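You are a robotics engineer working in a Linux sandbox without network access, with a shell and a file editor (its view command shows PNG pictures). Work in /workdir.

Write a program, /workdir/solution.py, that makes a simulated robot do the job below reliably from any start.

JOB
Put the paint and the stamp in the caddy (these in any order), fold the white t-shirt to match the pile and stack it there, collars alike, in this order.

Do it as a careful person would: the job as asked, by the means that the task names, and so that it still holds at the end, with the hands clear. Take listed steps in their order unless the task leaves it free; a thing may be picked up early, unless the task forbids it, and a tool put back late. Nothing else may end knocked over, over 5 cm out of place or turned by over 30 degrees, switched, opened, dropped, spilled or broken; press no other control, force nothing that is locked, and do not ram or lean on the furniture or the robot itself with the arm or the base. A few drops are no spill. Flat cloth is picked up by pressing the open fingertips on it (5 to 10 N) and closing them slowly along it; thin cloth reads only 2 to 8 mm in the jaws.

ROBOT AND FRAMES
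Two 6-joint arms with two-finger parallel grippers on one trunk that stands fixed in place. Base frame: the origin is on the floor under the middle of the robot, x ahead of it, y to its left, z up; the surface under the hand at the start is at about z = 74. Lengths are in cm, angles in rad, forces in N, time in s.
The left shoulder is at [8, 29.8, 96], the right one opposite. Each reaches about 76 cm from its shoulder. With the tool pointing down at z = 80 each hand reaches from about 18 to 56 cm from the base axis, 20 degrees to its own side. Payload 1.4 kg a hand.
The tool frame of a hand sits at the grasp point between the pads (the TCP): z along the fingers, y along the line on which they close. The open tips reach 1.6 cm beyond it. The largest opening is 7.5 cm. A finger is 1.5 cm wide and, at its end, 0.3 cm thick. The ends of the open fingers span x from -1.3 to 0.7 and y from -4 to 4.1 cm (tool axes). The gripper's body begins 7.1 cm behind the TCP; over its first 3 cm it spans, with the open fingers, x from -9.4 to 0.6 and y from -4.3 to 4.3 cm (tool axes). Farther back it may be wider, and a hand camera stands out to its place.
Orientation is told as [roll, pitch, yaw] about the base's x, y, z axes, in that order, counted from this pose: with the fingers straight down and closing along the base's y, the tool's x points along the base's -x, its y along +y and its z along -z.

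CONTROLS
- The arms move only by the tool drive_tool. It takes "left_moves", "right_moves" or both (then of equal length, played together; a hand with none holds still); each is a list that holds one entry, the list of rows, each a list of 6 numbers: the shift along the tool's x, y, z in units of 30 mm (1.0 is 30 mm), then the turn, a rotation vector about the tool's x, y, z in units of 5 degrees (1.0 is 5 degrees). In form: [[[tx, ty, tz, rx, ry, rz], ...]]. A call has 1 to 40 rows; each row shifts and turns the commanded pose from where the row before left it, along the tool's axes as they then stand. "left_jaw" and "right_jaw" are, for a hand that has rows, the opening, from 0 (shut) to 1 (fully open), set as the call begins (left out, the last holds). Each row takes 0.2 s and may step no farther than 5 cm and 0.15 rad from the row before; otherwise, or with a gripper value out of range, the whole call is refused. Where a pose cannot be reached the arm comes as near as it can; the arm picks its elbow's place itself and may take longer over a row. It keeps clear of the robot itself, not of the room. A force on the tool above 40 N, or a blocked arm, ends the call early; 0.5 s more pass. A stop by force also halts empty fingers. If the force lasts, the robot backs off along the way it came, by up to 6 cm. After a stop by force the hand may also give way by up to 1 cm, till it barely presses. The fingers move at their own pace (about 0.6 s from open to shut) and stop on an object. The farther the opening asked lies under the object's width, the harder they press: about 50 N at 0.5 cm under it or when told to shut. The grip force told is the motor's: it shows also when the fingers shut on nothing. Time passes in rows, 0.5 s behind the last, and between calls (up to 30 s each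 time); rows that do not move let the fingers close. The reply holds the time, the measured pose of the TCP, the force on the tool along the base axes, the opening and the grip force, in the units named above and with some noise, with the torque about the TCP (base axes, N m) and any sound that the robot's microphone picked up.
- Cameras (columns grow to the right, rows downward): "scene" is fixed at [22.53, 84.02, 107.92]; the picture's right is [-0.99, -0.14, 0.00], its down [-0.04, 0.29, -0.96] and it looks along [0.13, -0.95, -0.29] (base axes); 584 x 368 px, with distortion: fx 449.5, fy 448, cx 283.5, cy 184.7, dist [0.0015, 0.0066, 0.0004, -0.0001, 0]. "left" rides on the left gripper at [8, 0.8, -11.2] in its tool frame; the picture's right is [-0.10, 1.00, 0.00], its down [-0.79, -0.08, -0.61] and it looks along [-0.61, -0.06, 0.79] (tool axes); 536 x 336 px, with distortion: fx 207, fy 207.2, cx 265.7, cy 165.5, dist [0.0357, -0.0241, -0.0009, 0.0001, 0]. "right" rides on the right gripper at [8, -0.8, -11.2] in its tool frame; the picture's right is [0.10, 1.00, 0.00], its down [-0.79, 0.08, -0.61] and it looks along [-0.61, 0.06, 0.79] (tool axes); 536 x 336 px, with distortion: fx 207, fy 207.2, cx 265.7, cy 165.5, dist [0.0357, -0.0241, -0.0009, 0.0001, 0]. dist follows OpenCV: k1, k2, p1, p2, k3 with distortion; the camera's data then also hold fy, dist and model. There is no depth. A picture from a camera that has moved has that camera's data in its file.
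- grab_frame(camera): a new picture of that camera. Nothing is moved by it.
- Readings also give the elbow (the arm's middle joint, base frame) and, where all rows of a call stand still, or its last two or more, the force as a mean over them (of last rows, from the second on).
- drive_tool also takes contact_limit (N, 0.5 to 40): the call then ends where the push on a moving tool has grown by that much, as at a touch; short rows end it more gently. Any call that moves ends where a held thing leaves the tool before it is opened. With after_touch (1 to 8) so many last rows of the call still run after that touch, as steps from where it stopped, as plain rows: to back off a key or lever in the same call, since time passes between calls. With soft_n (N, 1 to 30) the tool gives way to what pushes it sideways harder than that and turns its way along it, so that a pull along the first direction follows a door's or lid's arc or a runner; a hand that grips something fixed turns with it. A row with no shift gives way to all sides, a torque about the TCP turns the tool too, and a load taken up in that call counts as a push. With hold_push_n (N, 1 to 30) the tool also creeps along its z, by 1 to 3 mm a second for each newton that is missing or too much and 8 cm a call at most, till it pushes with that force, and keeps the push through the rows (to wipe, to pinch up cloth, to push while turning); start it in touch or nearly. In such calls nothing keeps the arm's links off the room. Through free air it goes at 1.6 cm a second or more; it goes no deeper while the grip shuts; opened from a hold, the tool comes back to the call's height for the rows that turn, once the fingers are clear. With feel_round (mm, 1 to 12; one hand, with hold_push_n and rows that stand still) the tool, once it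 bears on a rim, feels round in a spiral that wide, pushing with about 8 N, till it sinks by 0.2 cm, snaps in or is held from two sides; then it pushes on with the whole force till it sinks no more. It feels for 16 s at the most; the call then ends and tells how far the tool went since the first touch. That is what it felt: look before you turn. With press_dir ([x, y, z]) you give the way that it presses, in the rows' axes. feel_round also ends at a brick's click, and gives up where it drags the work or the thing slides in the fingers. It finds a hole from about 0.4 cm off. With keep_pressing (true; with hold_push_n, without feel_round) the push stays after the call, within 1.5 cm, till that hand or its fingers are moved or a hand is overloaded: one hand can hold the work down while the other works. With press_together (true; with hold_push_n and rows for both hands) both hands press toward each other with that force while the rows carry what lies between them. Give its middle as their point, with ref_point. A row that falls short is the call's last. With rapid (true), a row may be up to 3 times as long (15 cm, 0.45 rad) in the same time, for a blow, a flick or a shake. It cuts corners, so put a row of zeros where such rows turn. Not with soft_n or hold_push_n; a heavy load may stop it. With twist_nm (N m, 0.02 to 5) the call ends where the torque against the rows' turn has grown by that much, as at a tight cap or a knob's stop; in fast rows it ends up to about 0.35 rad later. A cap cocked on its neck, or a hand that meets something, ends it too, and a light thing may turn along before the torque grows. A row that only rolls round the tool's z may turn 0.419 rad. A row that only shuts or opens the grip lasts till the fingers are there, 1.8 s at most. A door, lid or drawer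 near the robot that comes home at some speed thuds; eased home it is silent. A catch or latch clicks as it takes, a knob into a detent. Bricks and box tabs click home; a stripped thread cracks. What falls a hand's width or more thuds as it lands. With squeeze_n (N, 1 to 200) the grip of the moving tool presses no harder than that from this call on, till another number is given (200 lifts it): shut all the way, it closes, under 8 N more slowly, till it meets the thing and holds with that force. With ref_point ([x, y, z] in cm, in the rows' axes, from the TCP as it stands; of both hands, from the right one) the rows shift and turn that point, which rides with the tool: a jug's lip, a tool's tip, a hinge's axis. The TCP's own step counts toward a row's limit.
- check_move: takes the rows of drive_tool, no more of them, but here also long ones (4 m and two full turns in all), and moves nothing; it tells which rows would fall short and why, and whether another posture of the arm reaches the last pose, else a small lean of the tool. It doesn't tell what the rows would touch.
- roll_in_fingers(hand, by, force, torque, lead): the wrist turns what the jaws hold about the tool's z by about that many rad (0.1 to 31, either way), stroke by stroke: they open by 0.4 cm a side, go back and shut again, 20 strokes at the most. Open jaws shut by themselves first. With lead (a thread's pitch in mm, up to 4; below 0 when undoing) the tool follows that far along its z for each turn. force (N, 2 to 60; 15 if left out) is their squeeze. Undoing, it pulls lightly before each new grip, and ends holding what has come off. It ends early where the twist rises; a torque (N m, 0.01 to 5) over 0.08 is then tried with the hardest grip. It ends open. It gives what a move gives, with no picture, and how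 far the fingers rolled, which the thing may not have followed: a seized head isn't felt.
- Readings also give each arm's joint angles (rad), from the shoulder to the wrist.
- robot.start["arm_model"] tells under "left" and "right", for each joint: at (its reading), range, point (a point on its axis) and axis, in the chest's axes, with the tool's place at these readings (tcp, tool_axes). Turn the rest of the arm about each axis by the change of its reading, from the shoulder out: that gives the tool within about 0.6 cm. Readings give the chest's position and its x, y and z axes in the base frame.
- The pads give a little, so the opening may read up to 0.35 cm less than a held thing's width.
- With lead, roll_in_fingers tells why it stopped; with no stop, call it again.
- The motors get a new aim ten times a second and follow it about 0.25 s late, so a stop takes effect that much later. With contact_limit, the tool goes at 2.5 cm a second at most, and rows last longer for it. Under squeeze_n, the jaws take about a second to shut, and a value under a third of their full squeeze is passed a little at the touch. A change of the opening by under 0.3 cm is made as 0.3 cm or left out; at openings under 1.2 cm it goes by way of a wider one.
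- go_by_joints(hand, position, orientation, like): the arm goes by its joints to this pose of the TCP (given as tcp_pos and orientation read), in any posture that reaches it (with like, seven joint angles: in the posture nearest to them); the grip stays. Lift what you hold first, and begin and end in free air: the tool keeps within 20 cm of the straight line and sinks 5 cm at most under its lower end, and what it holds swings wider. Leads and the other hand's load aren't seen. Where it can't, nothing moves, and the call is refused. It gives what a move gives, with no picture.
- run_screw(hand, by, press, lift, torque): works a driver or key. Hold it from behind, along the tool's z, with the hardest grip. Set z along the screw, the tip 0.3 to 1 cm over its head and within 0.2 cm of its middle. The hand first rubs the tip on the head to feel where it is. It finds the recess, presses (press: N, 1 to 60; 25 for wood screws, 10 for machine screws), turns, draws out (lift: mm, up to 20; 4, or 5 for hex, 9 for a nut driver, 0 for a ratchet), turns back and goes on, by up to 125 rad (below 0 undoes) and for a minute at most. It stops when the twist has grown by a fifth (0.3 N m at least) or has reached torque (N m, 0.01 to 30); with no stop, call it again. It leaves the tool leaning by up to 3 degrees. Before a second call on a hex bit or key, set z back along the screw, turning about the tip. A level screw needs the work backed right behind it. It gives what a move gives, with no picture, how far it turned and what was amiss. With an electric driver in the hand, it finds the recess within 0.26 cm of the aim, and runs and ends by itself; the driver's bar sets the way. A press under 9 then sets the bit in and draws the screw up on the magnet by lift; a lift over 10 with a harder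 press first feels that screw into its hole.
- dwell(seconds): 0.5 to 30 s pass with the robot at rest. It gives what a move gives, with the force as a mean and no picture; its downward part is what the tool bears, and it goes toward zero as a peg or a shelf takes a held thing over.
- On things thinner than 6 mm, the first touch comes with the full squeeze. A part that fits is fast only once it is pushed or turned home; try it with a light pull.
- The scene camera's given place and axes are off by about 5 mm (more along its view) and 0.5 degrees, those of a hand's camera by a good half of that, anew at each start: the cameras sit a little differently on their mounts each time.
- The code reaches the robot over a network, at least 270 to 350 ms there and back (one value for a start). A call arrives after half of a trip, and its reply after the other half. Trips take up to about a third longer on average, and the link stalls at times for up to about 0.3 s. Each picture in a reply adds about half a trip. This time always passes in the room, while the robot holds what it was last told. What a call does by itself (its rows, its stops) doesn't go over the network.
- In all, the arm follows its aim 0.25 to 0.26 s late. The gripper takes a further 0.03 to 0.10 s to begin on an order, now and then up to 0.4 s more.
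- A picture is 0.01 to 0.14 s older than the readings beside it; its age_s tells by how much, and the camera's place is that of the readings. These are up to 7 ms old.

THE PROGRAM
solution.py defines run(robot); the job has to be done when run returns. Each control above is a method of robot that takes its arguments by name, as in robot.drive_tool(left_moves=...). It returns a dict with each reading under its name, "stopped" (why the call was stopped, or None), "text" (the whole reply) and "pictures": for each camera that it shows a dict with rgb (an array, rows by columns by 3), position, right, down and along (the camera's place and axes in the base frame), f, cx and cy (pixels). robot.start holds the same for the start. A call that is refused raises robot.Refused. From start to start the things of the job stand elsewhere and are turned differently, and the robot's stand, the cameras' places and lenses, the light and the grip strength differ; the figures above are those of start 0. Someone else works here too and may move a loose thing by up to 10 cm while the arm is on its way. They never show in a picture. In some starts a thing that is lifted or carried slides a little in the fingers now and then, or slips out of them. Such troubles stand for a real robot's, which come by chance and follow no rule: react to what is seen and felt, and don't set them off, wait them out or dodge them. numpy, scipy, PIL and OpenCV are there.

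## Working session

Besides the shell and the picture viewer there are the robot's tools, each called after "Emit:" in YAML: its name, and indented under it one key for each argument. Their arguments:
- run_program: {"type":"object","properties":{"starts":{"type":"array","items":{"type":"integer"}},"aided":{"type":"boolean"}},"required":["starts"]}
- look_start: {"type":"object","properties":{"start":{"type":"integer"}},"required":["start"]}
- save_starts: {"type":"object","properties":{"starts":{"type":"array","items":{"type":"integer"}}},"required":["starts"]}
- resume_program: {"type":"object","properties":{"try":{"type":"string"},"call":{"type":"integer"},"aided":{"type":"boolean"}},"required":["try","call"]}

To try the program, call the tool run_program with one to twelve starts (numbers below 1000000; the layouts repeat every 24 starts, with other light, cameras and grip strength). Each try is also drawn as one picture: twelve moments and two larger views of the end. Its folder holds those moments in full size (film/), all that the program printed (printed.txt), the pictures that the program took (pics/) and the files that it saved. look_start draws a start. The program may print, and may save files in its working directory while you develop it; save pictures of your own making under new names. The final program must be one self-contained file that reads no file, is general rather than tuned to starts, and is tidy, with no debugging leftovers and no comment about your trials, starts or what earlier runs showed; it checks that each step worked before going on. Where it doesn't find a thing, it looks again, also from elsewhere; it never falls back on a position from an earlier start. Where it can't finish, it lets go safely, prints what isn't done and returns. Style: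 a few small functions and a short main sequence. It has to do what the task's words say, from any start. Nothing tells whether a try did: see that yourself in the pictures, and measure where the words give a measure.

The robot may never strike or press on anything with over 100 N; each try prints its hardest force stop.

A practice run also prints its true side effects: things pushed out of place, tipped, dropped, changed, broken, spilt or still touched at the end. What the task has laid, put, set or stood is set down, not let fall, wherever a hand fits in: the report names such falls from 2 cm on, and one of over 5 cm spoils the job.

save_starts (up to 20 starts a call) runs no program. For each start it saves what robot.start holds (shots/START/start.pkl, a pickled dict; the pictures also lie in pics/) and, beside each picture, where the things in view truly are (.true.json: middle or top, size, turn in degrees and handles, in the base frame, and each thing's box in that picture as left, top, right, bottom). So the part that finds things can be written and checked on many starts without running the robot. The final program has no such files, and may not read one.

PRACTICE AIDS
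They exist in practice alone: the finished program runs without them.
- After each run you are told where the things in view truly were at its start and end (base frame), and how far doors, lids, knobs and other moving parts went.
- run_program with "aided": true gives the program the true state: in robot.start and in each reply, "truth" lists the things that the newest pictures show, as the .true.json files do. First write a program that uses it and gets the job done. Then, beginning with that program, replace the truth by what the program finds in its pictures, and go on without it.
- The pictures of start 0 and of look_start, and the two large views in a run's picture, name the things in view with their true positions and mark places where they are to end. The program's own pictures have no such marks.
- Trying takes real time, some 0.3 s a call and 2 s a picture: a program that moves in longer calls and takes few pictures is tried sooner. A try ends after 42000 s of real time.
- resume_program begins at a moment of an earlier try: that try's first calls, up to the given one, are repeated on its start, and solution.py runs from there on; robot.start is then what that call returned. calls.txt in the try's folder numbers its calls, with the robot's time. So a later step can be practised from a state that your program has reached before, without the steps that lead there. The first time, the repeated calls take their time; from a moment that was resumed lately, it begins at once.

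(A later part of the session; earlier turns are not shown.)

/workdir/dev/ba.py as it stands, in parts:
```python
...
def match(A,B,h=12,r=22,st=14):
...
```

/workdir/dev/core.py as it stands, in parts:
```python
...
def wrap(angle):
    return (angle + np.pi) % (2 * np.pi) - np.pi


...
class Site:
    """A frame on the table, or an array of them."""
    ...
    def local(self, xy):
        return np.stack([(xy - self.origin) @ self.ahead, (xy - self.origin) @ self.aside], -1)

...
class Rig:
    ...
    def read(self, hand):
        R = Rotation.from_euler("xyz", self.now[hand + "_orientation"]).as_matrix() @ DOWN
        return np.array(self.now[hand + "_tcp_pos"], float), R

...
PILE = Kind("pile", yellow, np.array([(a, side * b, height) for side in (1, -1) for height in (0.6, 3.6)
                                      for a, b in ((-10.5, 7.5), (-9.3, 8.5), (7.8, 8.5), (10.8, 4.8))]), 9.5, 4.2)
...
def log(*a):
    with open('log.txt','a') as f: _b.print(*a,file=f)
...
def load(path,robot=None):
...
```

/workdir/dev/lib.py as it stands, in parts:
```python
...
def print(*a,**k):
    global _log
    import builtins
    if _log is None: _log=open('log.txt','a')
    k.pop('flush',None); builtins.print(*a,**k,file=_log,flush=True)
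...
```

```bash
cd /workdir/runs; for d in 038_*; do echo "== $d"; awk '/fold pinch/{f=1} f{print} /PACKET|MISSED/{f=0}' $d/log.txt | grep -E "fold pinch|   stop|PACKET|MISSED|out of reach|stopped" | sed 's/.*\(left\|right\) hand out of reach.*(row [0-9]*:/\1 OOR/' | cut -c1-150 | uniq -c; grep -E "^see_again" $d/log.txt | head -4 | cut -c1-170; done
```

```text
== 038_start120
      1 fold pinch 0.0990141625263269
      1 PACKET [-11.28  10.25 -11.14   9.33] size [21.53 20.48] out [0.94 0.45] print [-2.3   0.88] area 423.1875 pile [ 41.83 -18.64] 0.3093335808064987
see_again (array([ 44.29, -33.46]), 23, np.float64(0.2778807825274236)) TRUE [([44.8, -33.7, 77.1], 22.0), ([45.6, -32.9, 75.0], 19.0)]
see_again (array([ 41.83, -18.64]), 18, np.float64(0.2802219272628634)) TRUE [([42.2, -18.3, 77.1], 17.0), ([43.1, -17.3, 75.0], 15.0)]
see_again (array([ 40.59, -19.37]), 9, np.float64(0.7691969564562119)) TRUE [([42.2, -18.3, 77.1], 17.0), ([43.1, -17.3, 75.0], 15.0)]
see_again (array([ 43.45, -26.84]), 25, np.float64(0.5190133958509472)) TRUE [([45.5, -25.6, 77.1], 31.0), ([46.1, -25.1, 75.0], 29.0)]
== 038_start121
      1 fold pinch 0.09463178947013355
      1 PACKET [-10.49  10.11  -9.82   8.62] size [20.61 18.44] out [1.71 0.69] print [-1.4  0.5] area 374.625 pile [ 41.05 -18.02] 0.2171522797329994
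      1 fold pinch 0.10454107900600487
      1 PACKET [-11.55   9.74  -9.74   9.13] size [21.29 18.88] out [0.8  0.55] print [-1.9   0.15] area 391.125 pile [ 40.55 -18.5 ] 0.14541797155800845
see_again (array([ 51.34, -58.59]), 21, np.float64(0.47358584629739636)) TRUE [([51.6, -58.9, 77.1], 19.0), ([52.5, -57.9, 75.0], 16.0)]
see_again (array([ 41.05, -18.02]), 12, np.float64(0.39627795845259867)) TRUE [([41.2, -17.7, 77.1], 12.0), ([42.3, -16.6, 75.0], 10.0)]
see_again (array([ 40.88, -18.15]), 11, np.float64(0.22703288382279957)) TRUE [([41.2, -17.7, 77.1], 12.0), ([42.3, -16.6, 75.0], 10.0)]
see_again (array([ 52.25, -56.7 ]), 13, np.float64(0.5996701978899416)) TRUE [([52.5, -57.7, 77.1], 13.0), ([53.4, -55.7, 75.0], 10.0)]
== 038_start123
      1 fold pinch 0.10388861792228352
      1 PACKET [-10.45  10.61 -10.86  10.43] size [21.07 21.3 ] out [1.39 1.87] print [-2.23  1.74] area 438.25 pile [ 39.73 -39.48] 5.131606894266862
see_again (array([  5.35, -55.82]), 296, np.float64(0.6300932857005138)) TRUE [([5.5, -54.9, 77.1], -68.0), ([6.4, -55.2, 75.0], -70.0)]
see_again (array([ 39.73, -39.48]), 294, np.float64(0.3037357857025096)) TRUE [([40.1, -39.2, 77.1], -67.0), ([41.0, -39.6, 75.0], -69.0)]
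see_again (array([ 40.08, -40.25]), 288, np.float64(0.6339885854215745)) TRUE [([40.1, -39.2, 77.1], -67.0), ([41.0, -39.6, 75.0], -69.0)]
see_again (array([ 34.32, -42.28]), 394, np.float64(0.7411909856422847)) TRUE [([34.1, -43.0, 77.1], -67.0), ([34.9, -43.4, 75.0], -69.0)]
== 038_start124
      1 fold pinch 0.1124257037906597
      1 PACKET [-11.3   10.49  -8.41   8.61] size [21.78 17.03] out [0.67 0.18] print [-1.   -0.27] area 356.75 pile [ 42.98 -18.99] 0.3334770482060275
see_again (array([ 52.27, -40.04]), 34, np.float64(0.1449377264425242)) TRUE [([53.0, -40.6, 77.1], 34.0), ([53.5, -40.1, 75.0], 31.0)]
see_again (array([ 42.98, -18.99]), 19, np.float64(0.2669617762580475)) TRUE [([43.2, -18.8, 77.1], 19.0), ([44.1, -17.8, 75.0], 16.0)]
see_again (array([ 42.29, -19.03]), 21, np.float64(0.48484981913693154)) TRUE [([43.2, -18.8, 77.1], 19.0), ([44.1, -17.8, 75.0], 16.0)]
see_again (array([ 47.53, -25.08]), 38, np.float64(0.302559948684226)) TRUE [([47.4, -24.0, 77.1], 38.0), ([47.7, -23.4, 75.0], 36.0)]
== 038_start125
      1 fold pinch 0.03953372766597746
      1 PACKET [-10.22   9.56  -9.56  11.42] size [19.78 20.98] out [0.65 0.7 ] print [-1.25  1.75] area 393.0625 pile [ 57.62 -27.4 ] 5.911052256100094
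see_again (array([  6.85, -51.62]), 327, np.float64(0.45048071511946963)) TRUE [([6.5, -51.1, 77.1], -38.0), ([8.0, -51.3, 75.0], -41.0)]
see_again (array([ 57.62, -27.4 ]), 339, np.float64(0.2878496275432343)) TRUE [([58.0, -27.0, 77.1], -20.0), ([58.8, -27.1, 75.0], -22.0)]
see_again (array([ 57.53, -27.31]), 339, np.float64(0.25677950405100736)) TRUE [([58.0, -27.0, 77.1], -20.0), ([58.8, -27.1, 75.0], -22.0)]
see_again (array([  6.68, -54.28]), 331, np.float64(0.5981342880831695)) TRUE [([6.7, -54.1, 77.1], -35.0), ([8.4, -54.0, 75.0], -37.0)]
== 038_start127
      1 fold pinch 0.09727779436511942
      1    stop 0.003323189114724778 5.844028530853909 [ 27.85 -37.32  80.47] [ 38.97 -51.58  80.83]
      1 PACKET [-12.41  10.12  -8.12   7.42] size [22.53 15.54] out [0.65 1.23] print [-2.26  1.27] area 335.25 pile [ 39.21 -42.86] 5.450653572815284
see_again (array([ 18.97, -48.27]), 298, np.float64(0.4437580823940568)) TRUE [([18.8, -47.7, 77.1], -59.0)]
see_again (array([ 39.21, -42.86]), 312, np.float64(0.40453188435744375)) TRUE [([39.6, -42.4, 77.1], -48.0)]
see_again (array([ 39.18, -42.89]), 312, np.float64(0.32736278134579755)) TRUE [([39.7, -42.4, 77.1], -47.0), ([40.4, -43.1, 75.0], -50.0)]
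see_again (array([ 18.23, -50.31]), 305, np.float64(0.4678110595228241)) TRUE [([18.5, -49.6, 77.1], -54.0), ([19.0, -50.5, 75.0], -57.0)]
== 038_start128
      1 fold pinch 0.09590485501687813
      1    stop 0.02261335346721862 3.415060461229491 [ 42.91 -22.12  82.68] [ 25.6  -18.98  82.81]
      1    stop -0.04081883260158395 -1.9105204723950733 [ 41.48 -26.02  80.55] [ 25.79 -21.67  81.14]
      1 #294 t=661.1 w=5873 fold_onto_pile/lay/sweep/move/play | l [ 41.37 -21.23  82.3 ] F[-1.3, 0.5, -0.3] o0.51 g6.0 | r [ 27.56 -18.03  84.45] F[2.2, 0.6,
      1 MISSED the left hand fell short
see_again (array([ 44.93, -50.26]), 346, np.float64(0.3055962761122915)) TRUE [([45.2, -50.2, 77.1], -15.0), ([46.1, -50.2, 75.0], -17.0)]
see_again (array([ 37.17, -19.83]), 343, np.float64(0.467785337228402)) TRUE [([37.7, -19.4, 77.1], -17.0), ([38.7, -19.3, 75.0], -20.0)]
see_again (array([ 37.19, -19.76]), 342, np.float64(0.4286635116650981)) TRUE [([37.7, -19.4, 77.1], -17.0), ([38.7, -19.3, 75.0], -20.0)]
see_again (array([ 44.63, -50.13]), 347, np.float64(0.2882688545812723)) TRUE [([44.8, -50.0, 77.1], -14.0), ([45.8, -49.9, 75.0], -16.0)]
== 038_start129
      1 fold pinch 0.08083810245805782
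      1    stop 0.029849767775926916 3.6005532856384046 [ 40.56 -21.54  82.73] [ 24.74 -15.53  82.75]
      1    stop -0.05287775649342577 -1.1922551327825275 [ 38.43 -25.18  80.6 ] [ 24.41 -18.52  81.13]
      1 right OOR the arm would meet the other arm; short by 0.3 cm and 0.105 rad)
      4 right OOR the arm would meet the other arm; short by 0.7 cm and 0.14 rad)
      2 right OOR the arm would meet the other arm; short by 0.8 cm and 0.14 rad)
      1 right OOR the arm would meet the other arm; short by 1.1 cm and 0.035 rad)
      1 right OOR the arm would meet the other arm; short by 1.6 cm and 0.017 rad)
      1 right OOR the arm would meet the other arm; short by 1.4 cm and 0.0 rad)
      1 right OOR the arm would meet the other arm; short by 3.6 cm and 0.017 rad)
      1 PACKET [-9.49 10.5  -4.5   9.95] size [19.99 14.46] out [2.1  0.74] print [-0.87  0.83] area 280.0625 pile [ 35.74 -18.35] 5.812624637984973
      1 fold pinch 0.071574863083196
      1    stop -0.0513230961175704 -1.173529417369379 [ 39.15 -24.52  80.53] [ 25.12 -19.16  81.11]
      1 right OOR the arm would meet the other arm; short by 0.2 cm and 0.07 rad) the right forearm leant on something, up to 5 N stops so far: 1, the hardest
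      1 right OOR the arm would meet the other arm; short by 0.4 cm and 0.07 rad) the right forearm leant on something, up to 5 N stops so far: 2, the hardest
      1 right OOR the arm would meet the other arm; short by 1.2 cm and 0.0 rad) stops so far: 2, the hardest at 42 N
      1 right OOR the arm would meet the other arm; short by 3.7 cm and 0.017 rad) stops so far: 2, the hardest at 42 N
      1 PACKET [-11.53   8.4   -6.08  10.44] size [19.93 16.52] out [2.26 0.73] print [-0.71  1.5 ] area 330.75 pile [ 36.2  -18.08] 5.8796695986712
see_again (array([ 47.78, -48.56]), 351, np.float64(0.25366650117296224)) TRUE [([47.9, -48.6, 77.1], -10.0), ([48.9, -48.9, 75.0], -13.0)]
see_again (array([ 35.74, -18.35]), 333, np.float64(0.25178920063164467)) TRUE [([36.2, -18.3, 77.1], -28.0), ([37.1, -18.0, 75.0], -31.0)]
see_again (array([ 35.55, -18.6 ]), 329, np.float64(0.2693750190493689)) TRUE [([36.2, -18.3, 77.1], -28.0), ([37.1, -18.0, 75.0], -31.0)]
see_again (array([ 47.23, -47.96]), 352, np.float64(0.25297306651915974)) TRUE [([47.4, -48.0, 77.1], -9.0), ([48.4, -48.3, 75.0], -12.0)]
== 038_start132
      1 fold pinch 0.07554431632338923
      1    stop 0.017558348422620957 2.1123301906453738 [ 42.66 -22.58  82.68] [ 26.54 -17.58  82.8 ]
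      1    stop -0.028825455080686447 0.530438694135619 [ 41.01 -26.15  80.6 ] [ 25.29 -21.43  80.86]
      1 left OOR the arm would meet the other arm; short by 1.3 cm and 0.035 rad)
      1 left OOR the arm would meet the other arm; short by 0.9 cm and 0.035 rad)
      1 PACKET [-11.17  10.94  -8.43   8.63] size [22.11 17.06] out [1.91 0.48] print [-1.54  0.27] area 362.3125 pile [ 37.6  -19.65] -0.41860377043234265
see_again (array([ 37.9 , -28.09]), -22, np.float64(0.355252833821407)) TRUE [([38.3, -27.7, 77.1], -20.0), ([39.3, -27.4, 75.0], -23.0)]
see_again (array([ 37.6 , -19.65]), -24, np.float64(0.11519498286008542)) TRUE [([38.0, -19.6, 77.1], -25.0), ([38.9, -19.3, 75.0], -27.0)]
see_again (array([ 37.58, -19.67]), -24, np.float64(0.10182985350842974)) TRUE [([38.0, -19.6, 77.1], -25.0), ([38.9, -19.3, 75.0], -27.0)]
see_again (array([ 37.46, -28.56]), -21, np.float64(0.3971486168055121)) TRUE [([37.7, -28.4, 77.1], -17.0), ([38.6, -28.3, 75.0], -20.0)]
== 038_start133
      1 fold pinch 0.09697730314205447
      1    stop 0.001130229912445126 0.21687793452155524 [ 41.62 -23.82  80.68] [ 25.56 -22.64  80.86]
      1 PACKET [-10.21  10.55  -9.52   9.07] size [20.76 18.59] out [1.44 1.33] print [-0.75 -0.03] area 385.75 pile [ 36.93 -18.3 ] 6.0827806025164435
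see_again (array([ 30.45, -56.03]), 356, np.float64(0.31961910496554397)) TRUE [([30.7, -56.2, 77.1], -5.0), ([31.7, -56.4, 75.0], -8.0)]
see_again (array([ 36.93, -18.3 ]), 349, np.float64(0.15409384939065224)) TRUE [([37.3, -18.4, 77.1], -15.0), ([38.3, -18.5, 75.0], -18.0)]
see_again (array([ 36.43, -18.34]), 347, np.float64(0.5756207309956856)) TRUE [([37.6, -19.6, 77.1], -19.0), ([38.5, -19.4, 75.0], -22.0)]
see_again (array([ 35.24, -25.38]), 371, np.float64(0.7132878235718462)) TRUE [([36.9, -25.6, 77.1], -1.0), ([38.0, -25.5, 75.0], -3.0)]
== 038_start137
== 038_start142
      1 fold pinch 0.10174009045819941
      1 PACKET [-12.19   8.33  -6.9   10.07] size [20.53 16.96] out [1.02 2.33] print [-1.17 -0.71] area 349.3125 pile [ 57.54 -29.25] 5.503085103501319
see_again (array([ 15.37, -57.6 ]), 325, np.float64(0.4479212676373407)) TRUE [([15.2, -57.6, 77.1], -39.0), ([16.6, -57.8, 75.0], -41.0)]
see_again (array([ 57.54, -29.25]), 315, np.float64(0.3109785489594465)) TRUE [([58.0, -28.9, 77.1], -45.0), ([58.9, -29.5, 75.0], -47.0)]
see_again (array([ 57.3 , -29.06]), 313, np.float64(0.32376682782390603)) TRUE [([58.0, -28.9, 77.1], -44.0), ([58.9, -29.5, 75.0], -47.0)]
see_again (array([ 15.78, -58.48]), 314, np.float64(0.3517216290008788)) TRUE [([15.5, -58.4, 77.1], -49.0), ([16.1, -59.1, 75.0], -52.0)]
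```

```bash
cd /workdir/dev; cat > t54.py <<'E'
from core import *
import glob,sys,re
def vec(s): return np.array([float(x) for x in s.split()])
for f in sorted(sum([glob.glob('/workdir/runs/'+g+'/k*.pkl') for g in sys.argv[1:]],[])):
    rig,views,t=load(f); pile=rig.things[PILE].site; n=int(f.split('/k')[-1][:-4])
    L=open(f.rsplit('/',1)[0]+'/log.txt').read().split('\n')
    end=max(i for i,l in enumerate(L) if re.match(r'#(\d+) ',l) and int(l[1:].split()[0])<=n)
    beg=max(i for i,l in enumerate(L[:end]) if l.startswith('fold pinch'))
    plan=[l for l in L[:beg] if l.startswith('PLAN')][-1]; collar=int(re.search(r'collar (-?\d)',plan)[1])
    hv=[l for l in L[:beg] if l.startswith('HALVED')][-1]; m=re.match(r'HALVED \[(.*?)\] (\S+)',hv); hs=Site(vec(m[1]),float(m[2]))
    print(f[-21:-4],'collar',collar,'yaw',round(np.degrees(wrap(pile.angle))),[l for l in L[end:] if l.startswith('PACKET')][0][7:62])
    out=[]
    for l in L[beg:end]:
        m=re.search(r'(\S+)/play \| l \[(.*?)\] F\[(.*?)\] o(\S+).*\| r \[(.*?)\] F\[(.*?)\] o(\S+)',l)
        if not m: continue
        P=[vec(m[2]),vec(m[5])][::collar]; o=[m[4],m[7]][::collar]
        who=m[1]
        if 'pinch/press_on' in who and 'travel' not in who and 'move' not in who or 'pinch/grip' in who:
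            out.append(('pinch',[np.r_[hs.local(p[:2]),p[2]-74] for p in P],o))
        elif 'lay/' in who or 'let_go/grip' in who: out.append(('lay' if 'lay/' in who else 'open',[np.r_[pile.local(p[:2]),p[2]-78.2] for p in P],o))
    last=None
    for k,P,o in out:
        if last is None or np.abs(np.array(P)-last).max()>.15: print('    ',k.ljust(6),'collar hand',np.round(P[0],1),' crease hand',np.round(P[1],1),o if k=='pinch' else '')
        last=np.array(P)
E
python3 t54.py '038_*'
```

```text
038_start120/k309 collar 1 yaw 18 [-11.28  10.25 -11.14   9.33] size [21.53 20.48] out [0
     pinch  collar hand [-18.    6.3   2. ]  crease hand [-0.8  7.9  2. ] ['5.41', '5.39']
     pinch  collar hand [-17.    6.1   2. ]  crease hand [-1.6  7.7  2.1] ['0.59', '0.37']
     lay    collar hand [ 4.  -7.4 32.5]  crease hand [-11.1  -8.2  33.2] 
     lay    collar hand [ 5.  13.  11.4]  crease hand [-9.9 12.5 11.3] 
     lay    collar hand [ 4.6 -5.1  2.8]  crease hand [-10.1  -5.5   3.4] 
     open   collar hand [ 5.7 -4.8  2.9]  crease hand [-11.3  -5.6   2.7] 
038_start121/k279 collar 1 yaw 12 [-10.49  10.11  -9.82   8.62] size [20.61 18.44] out [1
     pinch  collar hand [-17.5   6.2   2.2]  crease hand [-1.   7.7  1.8] ['5.4', '5.4']
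     pinch  collar hand [-16.6   6.4   2.2]  crease hand [-2.4  7.4  1.8] ['0.57', '0.33']
     lay    collar hand [ 4.  -7.4 32.7]  crease hand [-9.9 -8.8 33.9] 
     lay    collar hand [ 4.5 13.  11.2]  crease hand [-9.7 12.4 11.9] 
     lay    collar hand [ 4.2 -5.3  3.3]  crease hand [-9.4 -5.6  3.7] 
     open   collar hand [ 5.3 -5.1  3.4]  crease hand [-10.8  -5.9   3.2] 
038_start121/k548 collar 1 yaw 8 [-11.55   9.74  -9.74   9.13] size [21.29 18.88] out [0
     pinch  collar hand [-17.9   6.3   2.3]  crease hand [-1.   7.9  1.9] ['5.37', '5.37']
     pinch  collar hand [-17.    6.3   2.2]  crease hand [-2.2  7.5  1.9] ['0.42', '0.36']
     lay    collar hand [ 4.3 -7.6 32.5]  crease hand [-10.2  -8.7  33.8] 
     lay    collar hand [ 4.9 13.1 11.1]  crease hand [-9.9 12.5 11.6] 
     lay    collar hand [ 4.9 -5.3  2.9]  crease hand [-9.3 -5.6  3.7] 
     open   collar hand [ 5.9 -5.1  3.1]  crease hand [-10.8  -5.9   3.1] 
038_start123/k526 collar -1 yaw -66 [-10.45  10.61 -10.86  10.43] size [21.07 21.3 ] out [1
     pinch  collar hand [-17.    7.1   1.8]  crease hand [-1.2  7.4  2.2] ['5.38', '5.4']
     pinch  collar hand [-16.1   7.6   1.8]  crease hand [-2.1  7.2  2.2] ['0.75', '0.35']
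     lay    collar hand [ 4.  -9.9 32.9]  crease hand [-11.3  -7.4  31.9] 
     lay    collar hand [ 4.5 12.2 11.3]  crease hand [-11.1  12.6  11.4] 
     lay    collar hand [ 4.6 -5.5  2.7]  crease hand [-10.8  -4.9   3.4] 
     open   collar hand [ 5.7 -5.6  2.7]  crease hand [-11.4  -5.2   2.7] 
038_start124/k377 collar 1 yaw 19 [-11.3   10.49  -8.41   8.61] size [21.78 17.03] out [0
     pinch  collar hand [-17.6   5.6   1.7]  crease hand [-0.7  8.2  1.4] ['5.4', '5.4']
     pinch  collar hand [-16.7   5.8   1.7]  crease hand [-1.   8.1  1.4] ['0.45', '0.33']
     lay    collar hand [ 4.2 -7.4 32.4]  crease hand [-11.6  -8.1  32.2] 
     lay    collar hand [ 5.2 13.  11.2]  crease hand [-10.4  12.1  11.4] 
     lay    collar hand [ 4.9 -4.8  3.3]  crease hand [-10.1  -5.6   3. ] 
     open   collar hand [ 5.7 -4.9  3.2]  crease hand [-10.6  -5.6   2.5] 
038_start125/k356 collar -1 yaw -21 [-10.22   9.56  -9.56  11.42] size [19.78 20.98] out [0
     pinch  collar hand [-17.6   7.4   2.2]  crease hand [-1.3  7.2  2.5] ['5.4', '5.4']
     pinch  collar hand [-16.6   7.8   2.2]  crease hand [-2.4  7.   2.5] ['0.62', '0.38']
     lay    collar hand [ 3.2 -9.  32.1]  crease hand [-10.3  -5.4  30.4] 
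     lay    collar hand [ 3.4 12.5 10. ]  crease hand [-10.8  14.6  10.9] 
     lay    collar hand [ 4.6 -5.   2.9]  crease hand [-10.3  -3.    3.1] 
     open   collar hand [ 6.1 -5.5  3.3]  crease hand [-11.8  -4.3   2.2] 
038_start127/k300 collar -1 yaw -48 [-12.41  10.12  -8.12   7.42] size [22.53 15.54] out [0
     pinch  collar hand [-17.9   8.    1.9]  crease hand [-1.2  6.   2. ] ['5.37', '5.4']
     pinch  collar hand [-17.4   7.6   1.8]  crease hand [-1.8  6.2  2. ] ['0.45', '0.33']
     lay    collar hand [ 4.3 -8.7 31.9]  crease hand [-11.7  -7.2  31.1] 
     lay    collar hand [ 5.5 12.2 11.3]  crease hand [-11.3  12.6  12.1] 
     lay    collar hand [ 5.9 -4.8  2.8]  crease hand [-10.9  -4.3   4. ] 
     open   collar hand [ 6.3 -5.2  2.8]  crease hand [-11.4  -4.5   3.4] 
038_start129/k277 collar 1 yaw -27 [-9.49 10.5  -4.5   9.95] size [19.99 14.46] out [2.1  
     pinch  collar hand [-17.2   6.    2.2]  crease hand [-1.   7.9  1.8] ['5.38', '5.38']
     pinch  collar hand [-16.4   6.1   2.2]  crease hand [-1.6  7.6  1.8] ['0.46', '0.17']
     lay    collar hand [ 3.6 -8.9 32.1]  crease hand [-10.3 -10.7  32.2] 
     lay    collar hand [ 4.5 12.9 10.7]  crease hand [-9.6 10.7 10.6] 
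     lay    collar hand [ 4.4 -1.4  4.5]  crease hand [-9.9 -2.6  4.9] 
     open   collar hand [ 5.6 -1.7  5.1]  crease hand [-10.7  -3.1   4.5] 
038_start129/k553 collar 1 yaw -23 [-11.53   8.4   -6.08  10.44] size [19.93 16.52] out [2
     pinch  collar hand [-17.    6.2   2.2]  crease hand [-0.9  7.9  1.8] ['5.4', '5.4']
     pinch  collar hand [-15.5   6.2   2.1]  crease hand [-1.7  7.9  1.9] ['0.72', '0.3']
     lay    collar hand [ 2.4 -9.2 32.7]  crease hand [-10.  -10.5  33.2] 
     lay    collar hand [ 3.7 13.1 10.6]  crease hand [-9.2 10.8 11. ] 
     lay    collar hand [ 3.6 -1.1  3.8]  crease hand [-9.6 -2.6  4.9] 
     lay    collar hand [ 3.1 -1.2  4. ]  crease hand [-9.1 -2.5  5.1] 
     open   collar hand [ 3.6 -1.4  4.1]  crease hand [-9.3 -2.5  5. ] 
038_start132/k225 collar 1 yaw -24 [-11.17  10.94  -8.43   8.63] size [22.11 17.06] out [1
     pinch  collar hand [-17.6   5.8   1.7]  crease hand [-1.   7.6  1.9] ['5.39', '5.39']
     pinch  collar hand [-16.6   6.    1.6]  crease hand [-1.9  7.4  1.9] ['0.52', '0.32']
     lay    collar hand [ 3.3 -9.2 33.1]  crease hand [-10.6 -11.1  32.6] 
     lay    collar hand [ 4.4 13.1 10.3]  crease hand [-9.8 10.5 10.9] 
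     lay    collar hand [ 4.7 -1.8  3.6]  crease hand [-9.2 -4.7  4.3] 
     lay    collar hand [ 5.3 -3.9  3.2]  crease hand [-9.  -6.   2.9] 
     open   collar hand [ 6.6 -4.2  3.6]  crease hand [-11.5  -7.2   2.5] 
038_start133/k398 collar 1 yaw -11 [-10.21  10.55  -9.52   9.07] size [20.76 18.59] out [1
     pinch  collar hand [-17.    6.4   2.5]  crease hand [-1.   7.5  2.1] ['5.39', '5.35']
     pinch  collar hand [-16.    6.2   2.4]  crease hand [-1.9  7.4  2.3] ['0.73', '0.45']
     lay    collar hand [ 1.9 -9.2 32.9]  crease hand [-11.  -10.6  32.6] 
     lay    collar hand [ 3.9 13.2 10.6]  crease hand [-9.6 11.1 11.3] 
     lay    collar hand [ 4.8 -4.4  3.5]  crease hand [-7.9 -5.9  3.4] 
     open   collar hand [ 5.9 -4.8  4. ]  crease hand [-9.6 -6.5  3. ] 
038_start142/k282 collar -1 yaw -45 [-12.19   8.33  -6.9   10.07] size [20.53 16.96] out [1
     pinch  collar hand [-17.2   7.7   1.9]  crease hand [-0.9  5.9  1.8] ['5.36', '5.4']
     pinch  collar hand [-16.1   7.6   1.9]  crease hand [-1.7  5.8  1.9] ['0.76', '0.36']
     lay    collar hand [ 3.1 -9.3 32.9]  crease hand [-11.6  -7.9  32.2] 
     lay    collar hand [ 3.4 12.2 10.1]  crease hand [-11.3  12.4  10.9] 
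     lay    collar hand [ 4.5 -5.3  3.1]  crease hand [-10.5  -4.9   3.6] 
     open   collar hand [ 5.6 -5.8  3.1]  crease hand [-11.5  -5.2   2.6] 
```

```bash
cd /workdir/dev; cat p1_geom.py | sed -n 1,144p; ls ../runs/038_start129 | head -30; head -5 ../runs/038_start129/calls.txt | cut -c1-400; tail -2 ../runs/038_start120/log.txt | cut -c1-100
```

```text
"""Put the paint and the stamp in the caddy, then fold the white t-shirt and stack it on the pile.

Lengths are in cm.  "World" poses lie in a frame that is calibrated on the grain of the table;
"read" poses are those that the robot reports and is steered by.
"""
import re
from contextlib import contextmanager, suppress
from itertools import permutations, product

import cv2
import numpy as np
from scipy import ndimage
from scipy.optimize import least_squares, minimize
from scipy.spatial import cKDTree
from scipy.spatial.distance import cdist
from scipy.spatial.transform import Rotation

HANDS = ("left", "right")
TABLE = 74.0
UP = np.array([0.0, 0.0, 1.0])


class Failed(Exception):
    """A step that could not be done."""


class Missed(Exception):
    """A go at something that went wrong and may be repeated."""


# ---------------------------------------------------------------- geometry and the arms

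BASE = {"left": np.array([6.0, 30.0, 96.0]), "right": np.array([6.0, -30.0, 96.0])}
UPPER, FORE, WRIST, KINK = 26.4, 25.22, 7.39, 0.2403
TOOL = np.array([4.39, 0.0, 16.65])
DOWN = np.diag([-1.0, 1.0, -1.0])
TIP = 1.6


def other(hand):
    return HANDS[hand == "left"]


def unit(v):
    return np.asarray(v, float) / (np.linalg.norm(v) + 1e-12)


def way(angle):
    return np.array([np.cos(angle), np.sin(angle)])


def heading(v):
    return float(np.arctan2(v[1], v[0]))


def perp(v):
    return np.array([-v[1], v[0]])


def wrap(angle):
    return (angle + np.pi) % (2 * np.pi) - np.pi


def at(xy, height):
    return np.array([xy[0], xy[1], TABLE + height])


def turn(vector):
    return cv2.Rodrigues(np.asarray(vector, float))[0]


class Site:
    """A frame on the table, or an array of them."""

    def __init__(self, origin, angle):
        self.origin, self.angle = np.asarray(origin, float), angle
        self.ahead = np.stack([np.cos(angle), np.sin(angle)], -1)
        self.aside = self.ahead[..., ::-1] * [-1, 1]

    def __call__(self, ahead, aside):
        return self.origin + ahead * self.ahead + aside * self.aside

    def __getitem__(self, index):
        return Site(self.origin[index], self.angle[index])

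    def local(self, xy):
        return np.stack([(xy - self.origin) @ self.ahead, (xy - self.origin) @ self.aside], -1)

    def ends(self, ahead, half):
        """Places for both hands on a line across it: the left one `half` to the side, the right one opposite."""
        return {"left": self(ahead, half), "right": self(ahead, -half)}


def azimuth(hand, p):
    p = np.asarray(p)
    return np.arctan2(p[..., 1] - BASE[hand][1], p[..., 0] - BASE[hand][0])


def attitude(yaw, tilt=0.0, toward=None):
    """Tool axes: fingers down and turned by yaw, their tips swung by tilt toward a heading."""
    axis = -perp(way(yaw if toward is None else toward))
    return turn(np.r_[axis, 0] * tilt) @ turn(UP * yaw) @ DOWN


def joints(hand, p, R):
    """The joint angles of a pose, and how far inside their ranges they lie."""
    w = p - R @ TOOL - BASE[hand]
    swing = heading(w)
    M = turn(-UP * swing) @ R
    side, pitch = np.arcsin(np.clip(M[1, 2], -1, 1)), np.arctan2(M[0, 2], -M[2, 2])
    r, h = np.hypot(w[0], w[1]) - 2 - WRIST * np.sin(pitch), w[2] + WRIST * np.cos(pitch)
    span = np.hypot(r, h)
    bend = np.arccos(np.clip((span ** 2 - UPPER ** 2 - FORE ** 2) / (2 * UPPER * FORE), -1, 1))
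    lift = np.arctan2(r, h) - np.arctan2(FORE * np.sin(bend), UPPER + FORE * np.cos(bend))
    nod = np.pi - pitch - lift - bend - KINK
    roll = heading(np.array([-np.cos(pitch), 0, -np.sin(pitch)]) @ M)
    room = min((UPPER + FORE - span) / 12, lift + 1.536, 2.059 - lift, 2.6 - bend,
               1.536 - abs(nod), 1.536 - abs(side), 2.059 - abs(roll))
    return np.array([swing, lift, bend, nod, side, roll]), room


def chain(hand, q):
    """Shoulder, elbow, wrist, hand and TCP of an arm, and the tool's axes."""
    swing, lift, bend, nod, side, roll = q
    pitch = np.pi - nod - lift - bend - KINK
    steps = [(2, np.pi / 2), (UPPER, lift), (FORE, lift + bend), (WRIST, np.pi - pitch)]
    Z = turn(UP * swing)
    points = BASE[hand] + np.cumsum([[n * np.sin(a), 0, n * np.cos(a)] for n, a in steps], 0) @ Z.T
    R = Z @ turn([0, -pitch, 0]) @ turn([side, 0, 0]) @ turn([0, 0, roll]) @ DOWN
    return np.vstack([points, points[-1] + R @ TOOL]), R


# Expected sizes of an arm's errors: joint offsets, sag, shift of its base, camera mount.
ERROR_SIZE = np.array([.015, .01, .01, .06, .06, .06] + [.015, .015, .015, .01] + [2.5, 2.5, 1.]
                      + [.005] * 3 + [.25] * 3)


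def corrected(hand, pose, error, q=None):
    """Where a read pose truly lies, given the arm's errors."""
    q = joints(hand, *pose)[0] if q is None else q
    fore, pitch = np.sin(q[1] + q[2]), np.sin(q[1] + q[2] + q[3] + KINK)
    sag = error[6:10] * [np.sin(q[1]) + 0.6 * fore, fore, pitch, np.sin(q[5])]
    (read, read_axes), (true, true_axes) = chain(hand, q), chain(hand, q + error[:6] + np.r_[0, sag, 0])
    return pose[0] + true[-1] - read[-1] + error[10:13], true_axes @ read_axes.T @ pose[1]
calls.txt
film
film.png
h236.pkl
h236.png
h519.pkl
h519.png
k277.pkl
k277.png
k553.pkl
k553.png
log.txt
o129.pkl
o129.png
o174.pkl
o174.png
o194.pkl
o194.png
o218.pkl
o218.png
o323.pkl
o323.png
o396.pkl
o396.png
o412.pkl
o412.png
o436.pkl
o436.png
o455.pkl
o455.png
1 2.5 s drive_tool
2 4.2 s drive_tool
3 4.6 s grab_frame
4 6.6 s drive_tool
5 7.0 s grab_frame
#362 t=773.8 w=6072 see_caddy/locate/look_at/travel/play | l [40.96 33.37 88.49] F[-2.3, -1.4, 0.1] 
#364 t=776.6 w=6076 travel/play | l [ 26.01  43.85 100.05] F[2.9, 0.2, 1.5] o7.5 g0.0 | r [ 25.68 -4
```

```bash
cd /workdir/dev; cat dry2.py; sed -n 1,60p dry.py; cat p8_shirt.py
```

```text
"""dry run of the whole sequence: python3 dry2.py layout"""
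import sys,os,numpy as np,time,glob
os.makedirs('/tmp/dry_start0',exist_ok=True); os.chdir('/tmp/dry_start0'); open('log.txt','w')
sys.path.insert(0,'/workdir'); import solution as S
from scipy.spatial.transform import Rotation
ld=lambda p:S.load('/workdir/runs/'+p+'.pkl')
rig,views,t=ld('035_start65/o302'); sc,heap=S.load('/workdir/dev/scenes.pkl')[int(sys.argv[1])]
class Fake:
    Refused=RuntimeError
    def __init__(s): s.start=dict(rig.now); s.now=dict(rig.now)
    def grab_frame(s,camera): return {'pictures':{camera:views[-1].lens}}
    def dwell(s,seconds): return s.now|{"text":""}
    def drive_tool(s,**k):
        n=dict(s.now); n['text']=''; n['stopped']=None
        for h in S.HANDS:
            if h+'_moves' in k:
                p=np.array(n[h+'_tcp_pos'],float); R=Rotation.from_euler('xyz',n[h+'_orientation']).as_matrix()@S.DOWN
                for r in k[h+'_moves'][0]:
                    r=np.array(r); assert np.linalg.norm(r[:3])*3<=5 and np.linalg.norm(r[3:])*np.radians(5)<=.15,r
                    p=p+R@r[:3]*3; R=R@Rotation.from_rotvec(r[3:]*5,degrees=True).as_matrix(); n['t']=round(n['t']+.2/len([g for g in S.HANDS if g+'_moves' in k]),1)
                    if S.joints(h,p,R)[1]<-0.01: n['text']='OUT OF RANGE'
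                n[h+'_tcp_pos']=list(p); n[h+'_orientation']=list(Rotation.from_matrix(R@S.DOWN).as_euler('xyz'))
            if h+'_jaw' in k: n[h+'_opening']=max(0.3,7.5*k[h+'_jaw'])
        s.now=n; return n
rig.robot=S.Spy(Fake()); rig.robot.rig=rig; rig.things={}; rig.obstacles={}; rig.aim={h:rig.read(h) for h in S.HANDS}; rig.cuffs=None; rig.heap=heap[::20]; rig.table=sc.table
for th in sc.things.values(): rig.note(th)
c=rig.things[S.CADDY]; st=rig.note(S.berth(c,S.Thing(S.STAMP,[0,0,0]),[])); rig.note(S.berth(c,S.Thing(S.PAINT,[0,0,0]),[st]))
S.Rig.look=lambda s,h:views[-1]
def sg(p,h=.5): r,v,t=ld(p); return S.Sight(r,v,t['centre'],h)
lies=[sg('035_start'+p) for p in '65/o130 65/o178 61/o285 61/o474 65/o302'.split()]+[sg('036_start85/o322')]
halves=[sg('035_start'+p,1.0) for p in('61/h332','65/h318')]; packet=sg(glob.glob('/workdir/runs/035_start65/k*.pkl')[0][14:-4],6.2)
def cyc(L): L.append(L.pop(0)); return L[-1]
def see(rig,near,height=0.5):
    s=cyc(halves) if height==1.0 else packet if height>2 else cyc(lies); rig.shirt=s.middle; return s
S.see_shirt=see; S.find_shirt=lambda rig:see(rig,0)
def loc(rig,kind,near=None): return rig.note(S.Thing(kind,[*near,rig.things[kind].yaw]))
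S.locate=loc; S.see_caddy=lambda rig,e:rig.note(e); S.see_again=lambda rig,e:rig.note(e); S.take_stock=S.stow=lambda rig:None
S.Rig_=S.Rig; S.Rig=lambda robot:rig; S.Spy_=S.Spy
fl=S.fold_line; N2=[]
def fl2(sight,plan,lee):
    keep=plan.crease; plan.crease=S.Site(sight.middle-[10,0],np.pi); ok=fl(sight,plan,lee); S.log('fold_line',ok); plan.crease=keep
    N2.append(1); return plan.line(keep) if len(N2)>1 else None
S.fold_line=fl2; S.save=lambda *a:None
ln=S.lies_neatly; N=[False,True]; S.lies_neatly=lambda rig:(ln(rig),N.pop(0))[1]
t0=time.time()
try: S.run(rig.robot._r)
finally: print(time.time()-t0)
"""dry run of solution.py on a fake robot that follows its commands; usage: dry.py pkl"""
import sys,os,numpy as np
os.makedirs('/tmp/dry_start0',exist_ok=True); os.chdir('/tmp/dry_start0'); open('log.txt','w')
sys.path.insert(0,'/workdir'); import solution as S
from scipy.spatial.transform import Rotation
rig,views,t=S.load('/workdir/runs/'+sys.argv[1]+'.pkl')
class Fake:
    Refused=RuntimeError
    def __init__(s): s.start=dict(rig.now); s.now=dict(rig.now)
    def grab_frame(s,camera): return {'pictures':{camera:views[-1].lens}}
    def dwell(s,seconds): return s.now|{"text":""}
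    def drive_tool(s,**k):
        n=dict(s.now); n['text']=''; n['stopped']=None
        for h in S.HANDS:
            if h+'_moves' in k:
                p=np.array(n[h+'_tcp_pos'],float); R=Rotation.from_euler('xyz',n[h+'_orientation']).as_matrix()@S.DOWN
                for r in k[h+'_moves'][0]:
                    r=np.array(r); assert np.linalg.norm(r[:3])*3<=5 and np.linalg.norm(r[3:])*np.radians(5)<=.15,r
                    p=p+R@r[:3]*3; R=R@Rotation.from_rotvec(r[3:]*5,degrees=True).as_matrix()
                    if S.joints(h,p,R)[1]<-0.01: n['text']='OUT OF RANGE'
                p[2]=max(p[2],75.6)
                n[h+'_tcp_pos']=list(p); n[h+'_orientation']=list(Rotation.from_matrix(R@S.DOWN).as_euler('xyz'))
            if h+'_jaw' in k: n[h+'_opening']=max(0.3,7.5*k[h+'_jaw'])
        s.now=n; return n
try: S.run(Fake())
finally: print(open('log.txt').read())


# ---------------------------------------------------------------- seeing the shirt

class Sight:
    """The shirt from above."""

    def __init__(self, rig, views, near, height=0.5):
        self.views, self.grid = views, Grid(np.array(near[:2]) - 42, np.array(near[:2]) + 42, 0.25)
        self.hues, self.seen = from_above(views, self.grid, height)
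        inside = rig.table.grid.value(rig.table.inside, self.grid.xy)
        self.on_table = inside > 0.3
        cloth = white(self.hues) & (self.seen > 0) & self.on_table
        # The floor is as pale as the shirt, and a strip of it may show inside the table's edge.
        cloth &= (inside > 2) | self.grid.opened(cloth, 1.25)
        plain = largest(self.grid.closed(self.grid.opened(cloth, 0.5), 0.75))
        dotted = self.grid.opened(self.grid.closed(cloth & convex(plain), 1.25), 1.0)
        self.mask = ndimage.binary_fill_holes(largest(plain | dotted))
        self.cells = self.grid.xy[self.mask]
        self.area = len(self.cells) * self.grid.cell ** 2
        self.middle = self.cells.mean(0) if self.area else np.array(near[:2])

    def blind_spot(self):
        """The middle of the largest patch on or beside the shirt that no picture shows well."""
        blind = (self.grid.distance(self.mask) < 2) & (self.seen < 0.011) & self.on_table & (self.grid.xy[..., 0] > 18)
        blind = largest(blind)
        return self.grid.xy[blind].mean(0) if blind.sum() * self.grid.cell ** 2 > 3 else None

    def hull(self):
        return cv2.approxPolyDP(cv2.convexHull(self.cells.astype(np.float32)), 1.8, True)[:, 0].astype(float)

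    def corner(self, direction, inset=1.9):
        """Where to pinch the corner that sticks out farthest in a direction, and the heading in which it points."""
        if not self.area:
            raise Missed("no cloth where it was expected")
        far = self.cells @ direction
        tip = self.cells[(far > far.max() - 0.3) & (np.linalg.norm(self.cells - self.cells[np.argmax(far)], axis=1) < 3)].mean(0)
        outward = unit(tip - self.cells[np.linalg.norm(self.cells - tip, axis=1) < 4.5].mean(0))
        return tip - inset * outward, heading(outward)

    def sharpness(self, xy, radius=5.0):
        """The share of the surroundings of a place that isn't cloth."""
        return 1 - (np.linalg.norm(self.cells - xy, axis=1) < radius).sum() * (self.grid.cell / radius) ** 2 / np.pi

    def emblem(self):
        """The middle of the print on the chest; None if it doesn't show."""
        spots = printed(self.grid, self.hues, self.mask)
        return spots.mean(0) if len(spots) * self.grid.cell ** 2 > 5 else None

    def extent(self, site, aside):
        """From where to where ahead the shirt reaches, along a line that runs to the side of a site."""
        ahead, beside = site.local(self.cells).T
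        ahead = ahead[abs(beside - aside) < 0.6]
        return (ahead.min(), ahead.max()) if len(ahead) else (0.0, 0.0)

    def sides(self, site, levels):
        """The same across a site, at some distances ahead."""
        return np.array([self.extent(Site(site.origin, site.angle + np.pi / 2), -ahead) for ahead in levels])


def see_shirt(rig, near, height=0.5):
    """Take pictures until the whole shirt has been seen."""
    views, spot = [], near
    for twist in (0.0, 0.0, 0.7, -0.7, 0.0, 1.2, -1.2):
        hand = nearer(spot)
        pose = vantage(rig, hand, spot, 36, twist)
        if pose is not None:
            rig.travel({hand: pose, other(hand): parked(other(hand))}, jaws={hand: 7.5})
            views.append(rig.look(hand))
        sight = Sight(rig, views, near, height)
        spot = sight.blind_spot()
        if spot is None:
            break
    return sight


def find_shirt(rig):
    """See the shirt where it was left, or else look for it all over the table."""
    for _ in range(3):
        near, sight = rig.shirt, see_shirt(rig, rig.shirt)
        rig.shirt = sight.middle if sight.area > 120 else largest_white(rig, tour(rig)).mean(0)
        if sight.area > 120 and np.linalg.norm(sight.middle - near) < 16:
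            return sight
    raise Failed("the shirt was not found")


def largest_white(rig, views):
    """The places of the table that the largest white thing covers."""
    grid = rig.table.grid
    hues, seen = from_above(views, grid, 2)
    cells = grid.xy[largest(grid.opened(white(hues) & (seen > 0) & (rig.table.inside > 1), 1.5))]
    if not len(cells):
        raise Failed("the shirt was not found")
    return cells


def body_of(sight):
    """The likeliest frame at the middle of the hem that faces the collar, and its flaw: under 1 if the shirt lies open."""
    hull, levels, found = sight.hull(), np.arange(7, 20, 2.0), [(None, np.inf)]
    for site in [Site((a + b) / 2, heading(perp(b - a))) for a, b in zip(hull, np.roll(hull, -1, 0)) if np.linalg.norm(b - a) > 16]:
        for _ in range(3):
            site = Site(site(np.median([sight.extent(site, b)[0] for b in range(-9, 10, 3)]), 0), site.angle)
            slope, offset = np.polyfit(levels, sight.sides(site, levels).mean(1), 1)
            site = Site(site(0, offset), site.angle + np.arctan(slope))
        widths, sleeves = np.diff(sight.sides(site, levels)), np.abs(sight.sides(site, range(22, 44))).max(0)
        hems, tops = np.transpose([sight.extent(site, b) for b in (-8, -4, 0, 4, 8)])
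        found.append((site, max(np.abs(widths - 31).max() / 2.5, np.ptp(hems) / 2.5, (31.5 - tops.min()) / 2.5, (20 - sleeves.min()) / 3)))
    return min(found, key=lambda option: option[1])


def loose_corners(sight):
    """For a shirt that lies folded once: the corner that is likely a sleeve, the apex, and 1 if the first is the left one
    as seen from the hem, else -1.  None for a heap."""
    hull = sight.hull()
    a, b = max(zip(hull, np.roll(hull, -1, 0)), key=lambda side: np.linalg.norm(side[1] - side[0]))
    base = Site((a + b) / 2, heading(perp(b - a)))
    tops, ends = ({side: sight.corner(unit(side * base.aside + lead * base.ahead)) for side in (1, -1)} for lead in (1.7, 0.25))
    hem = max(ends, key=lambda side: base.local(tops[side][0])[0] + 10 * sight.sharpness(ends[side][0], 14))
    if np.linalg.norm(b - a) > 34 and base.local(tops[hem][0])[0] > 14 and np.linalg.norm(tops[hem][0] - ends[-hem][0]) > 20:
        return ends[-hem], tops[hem], -hem
    return None
```

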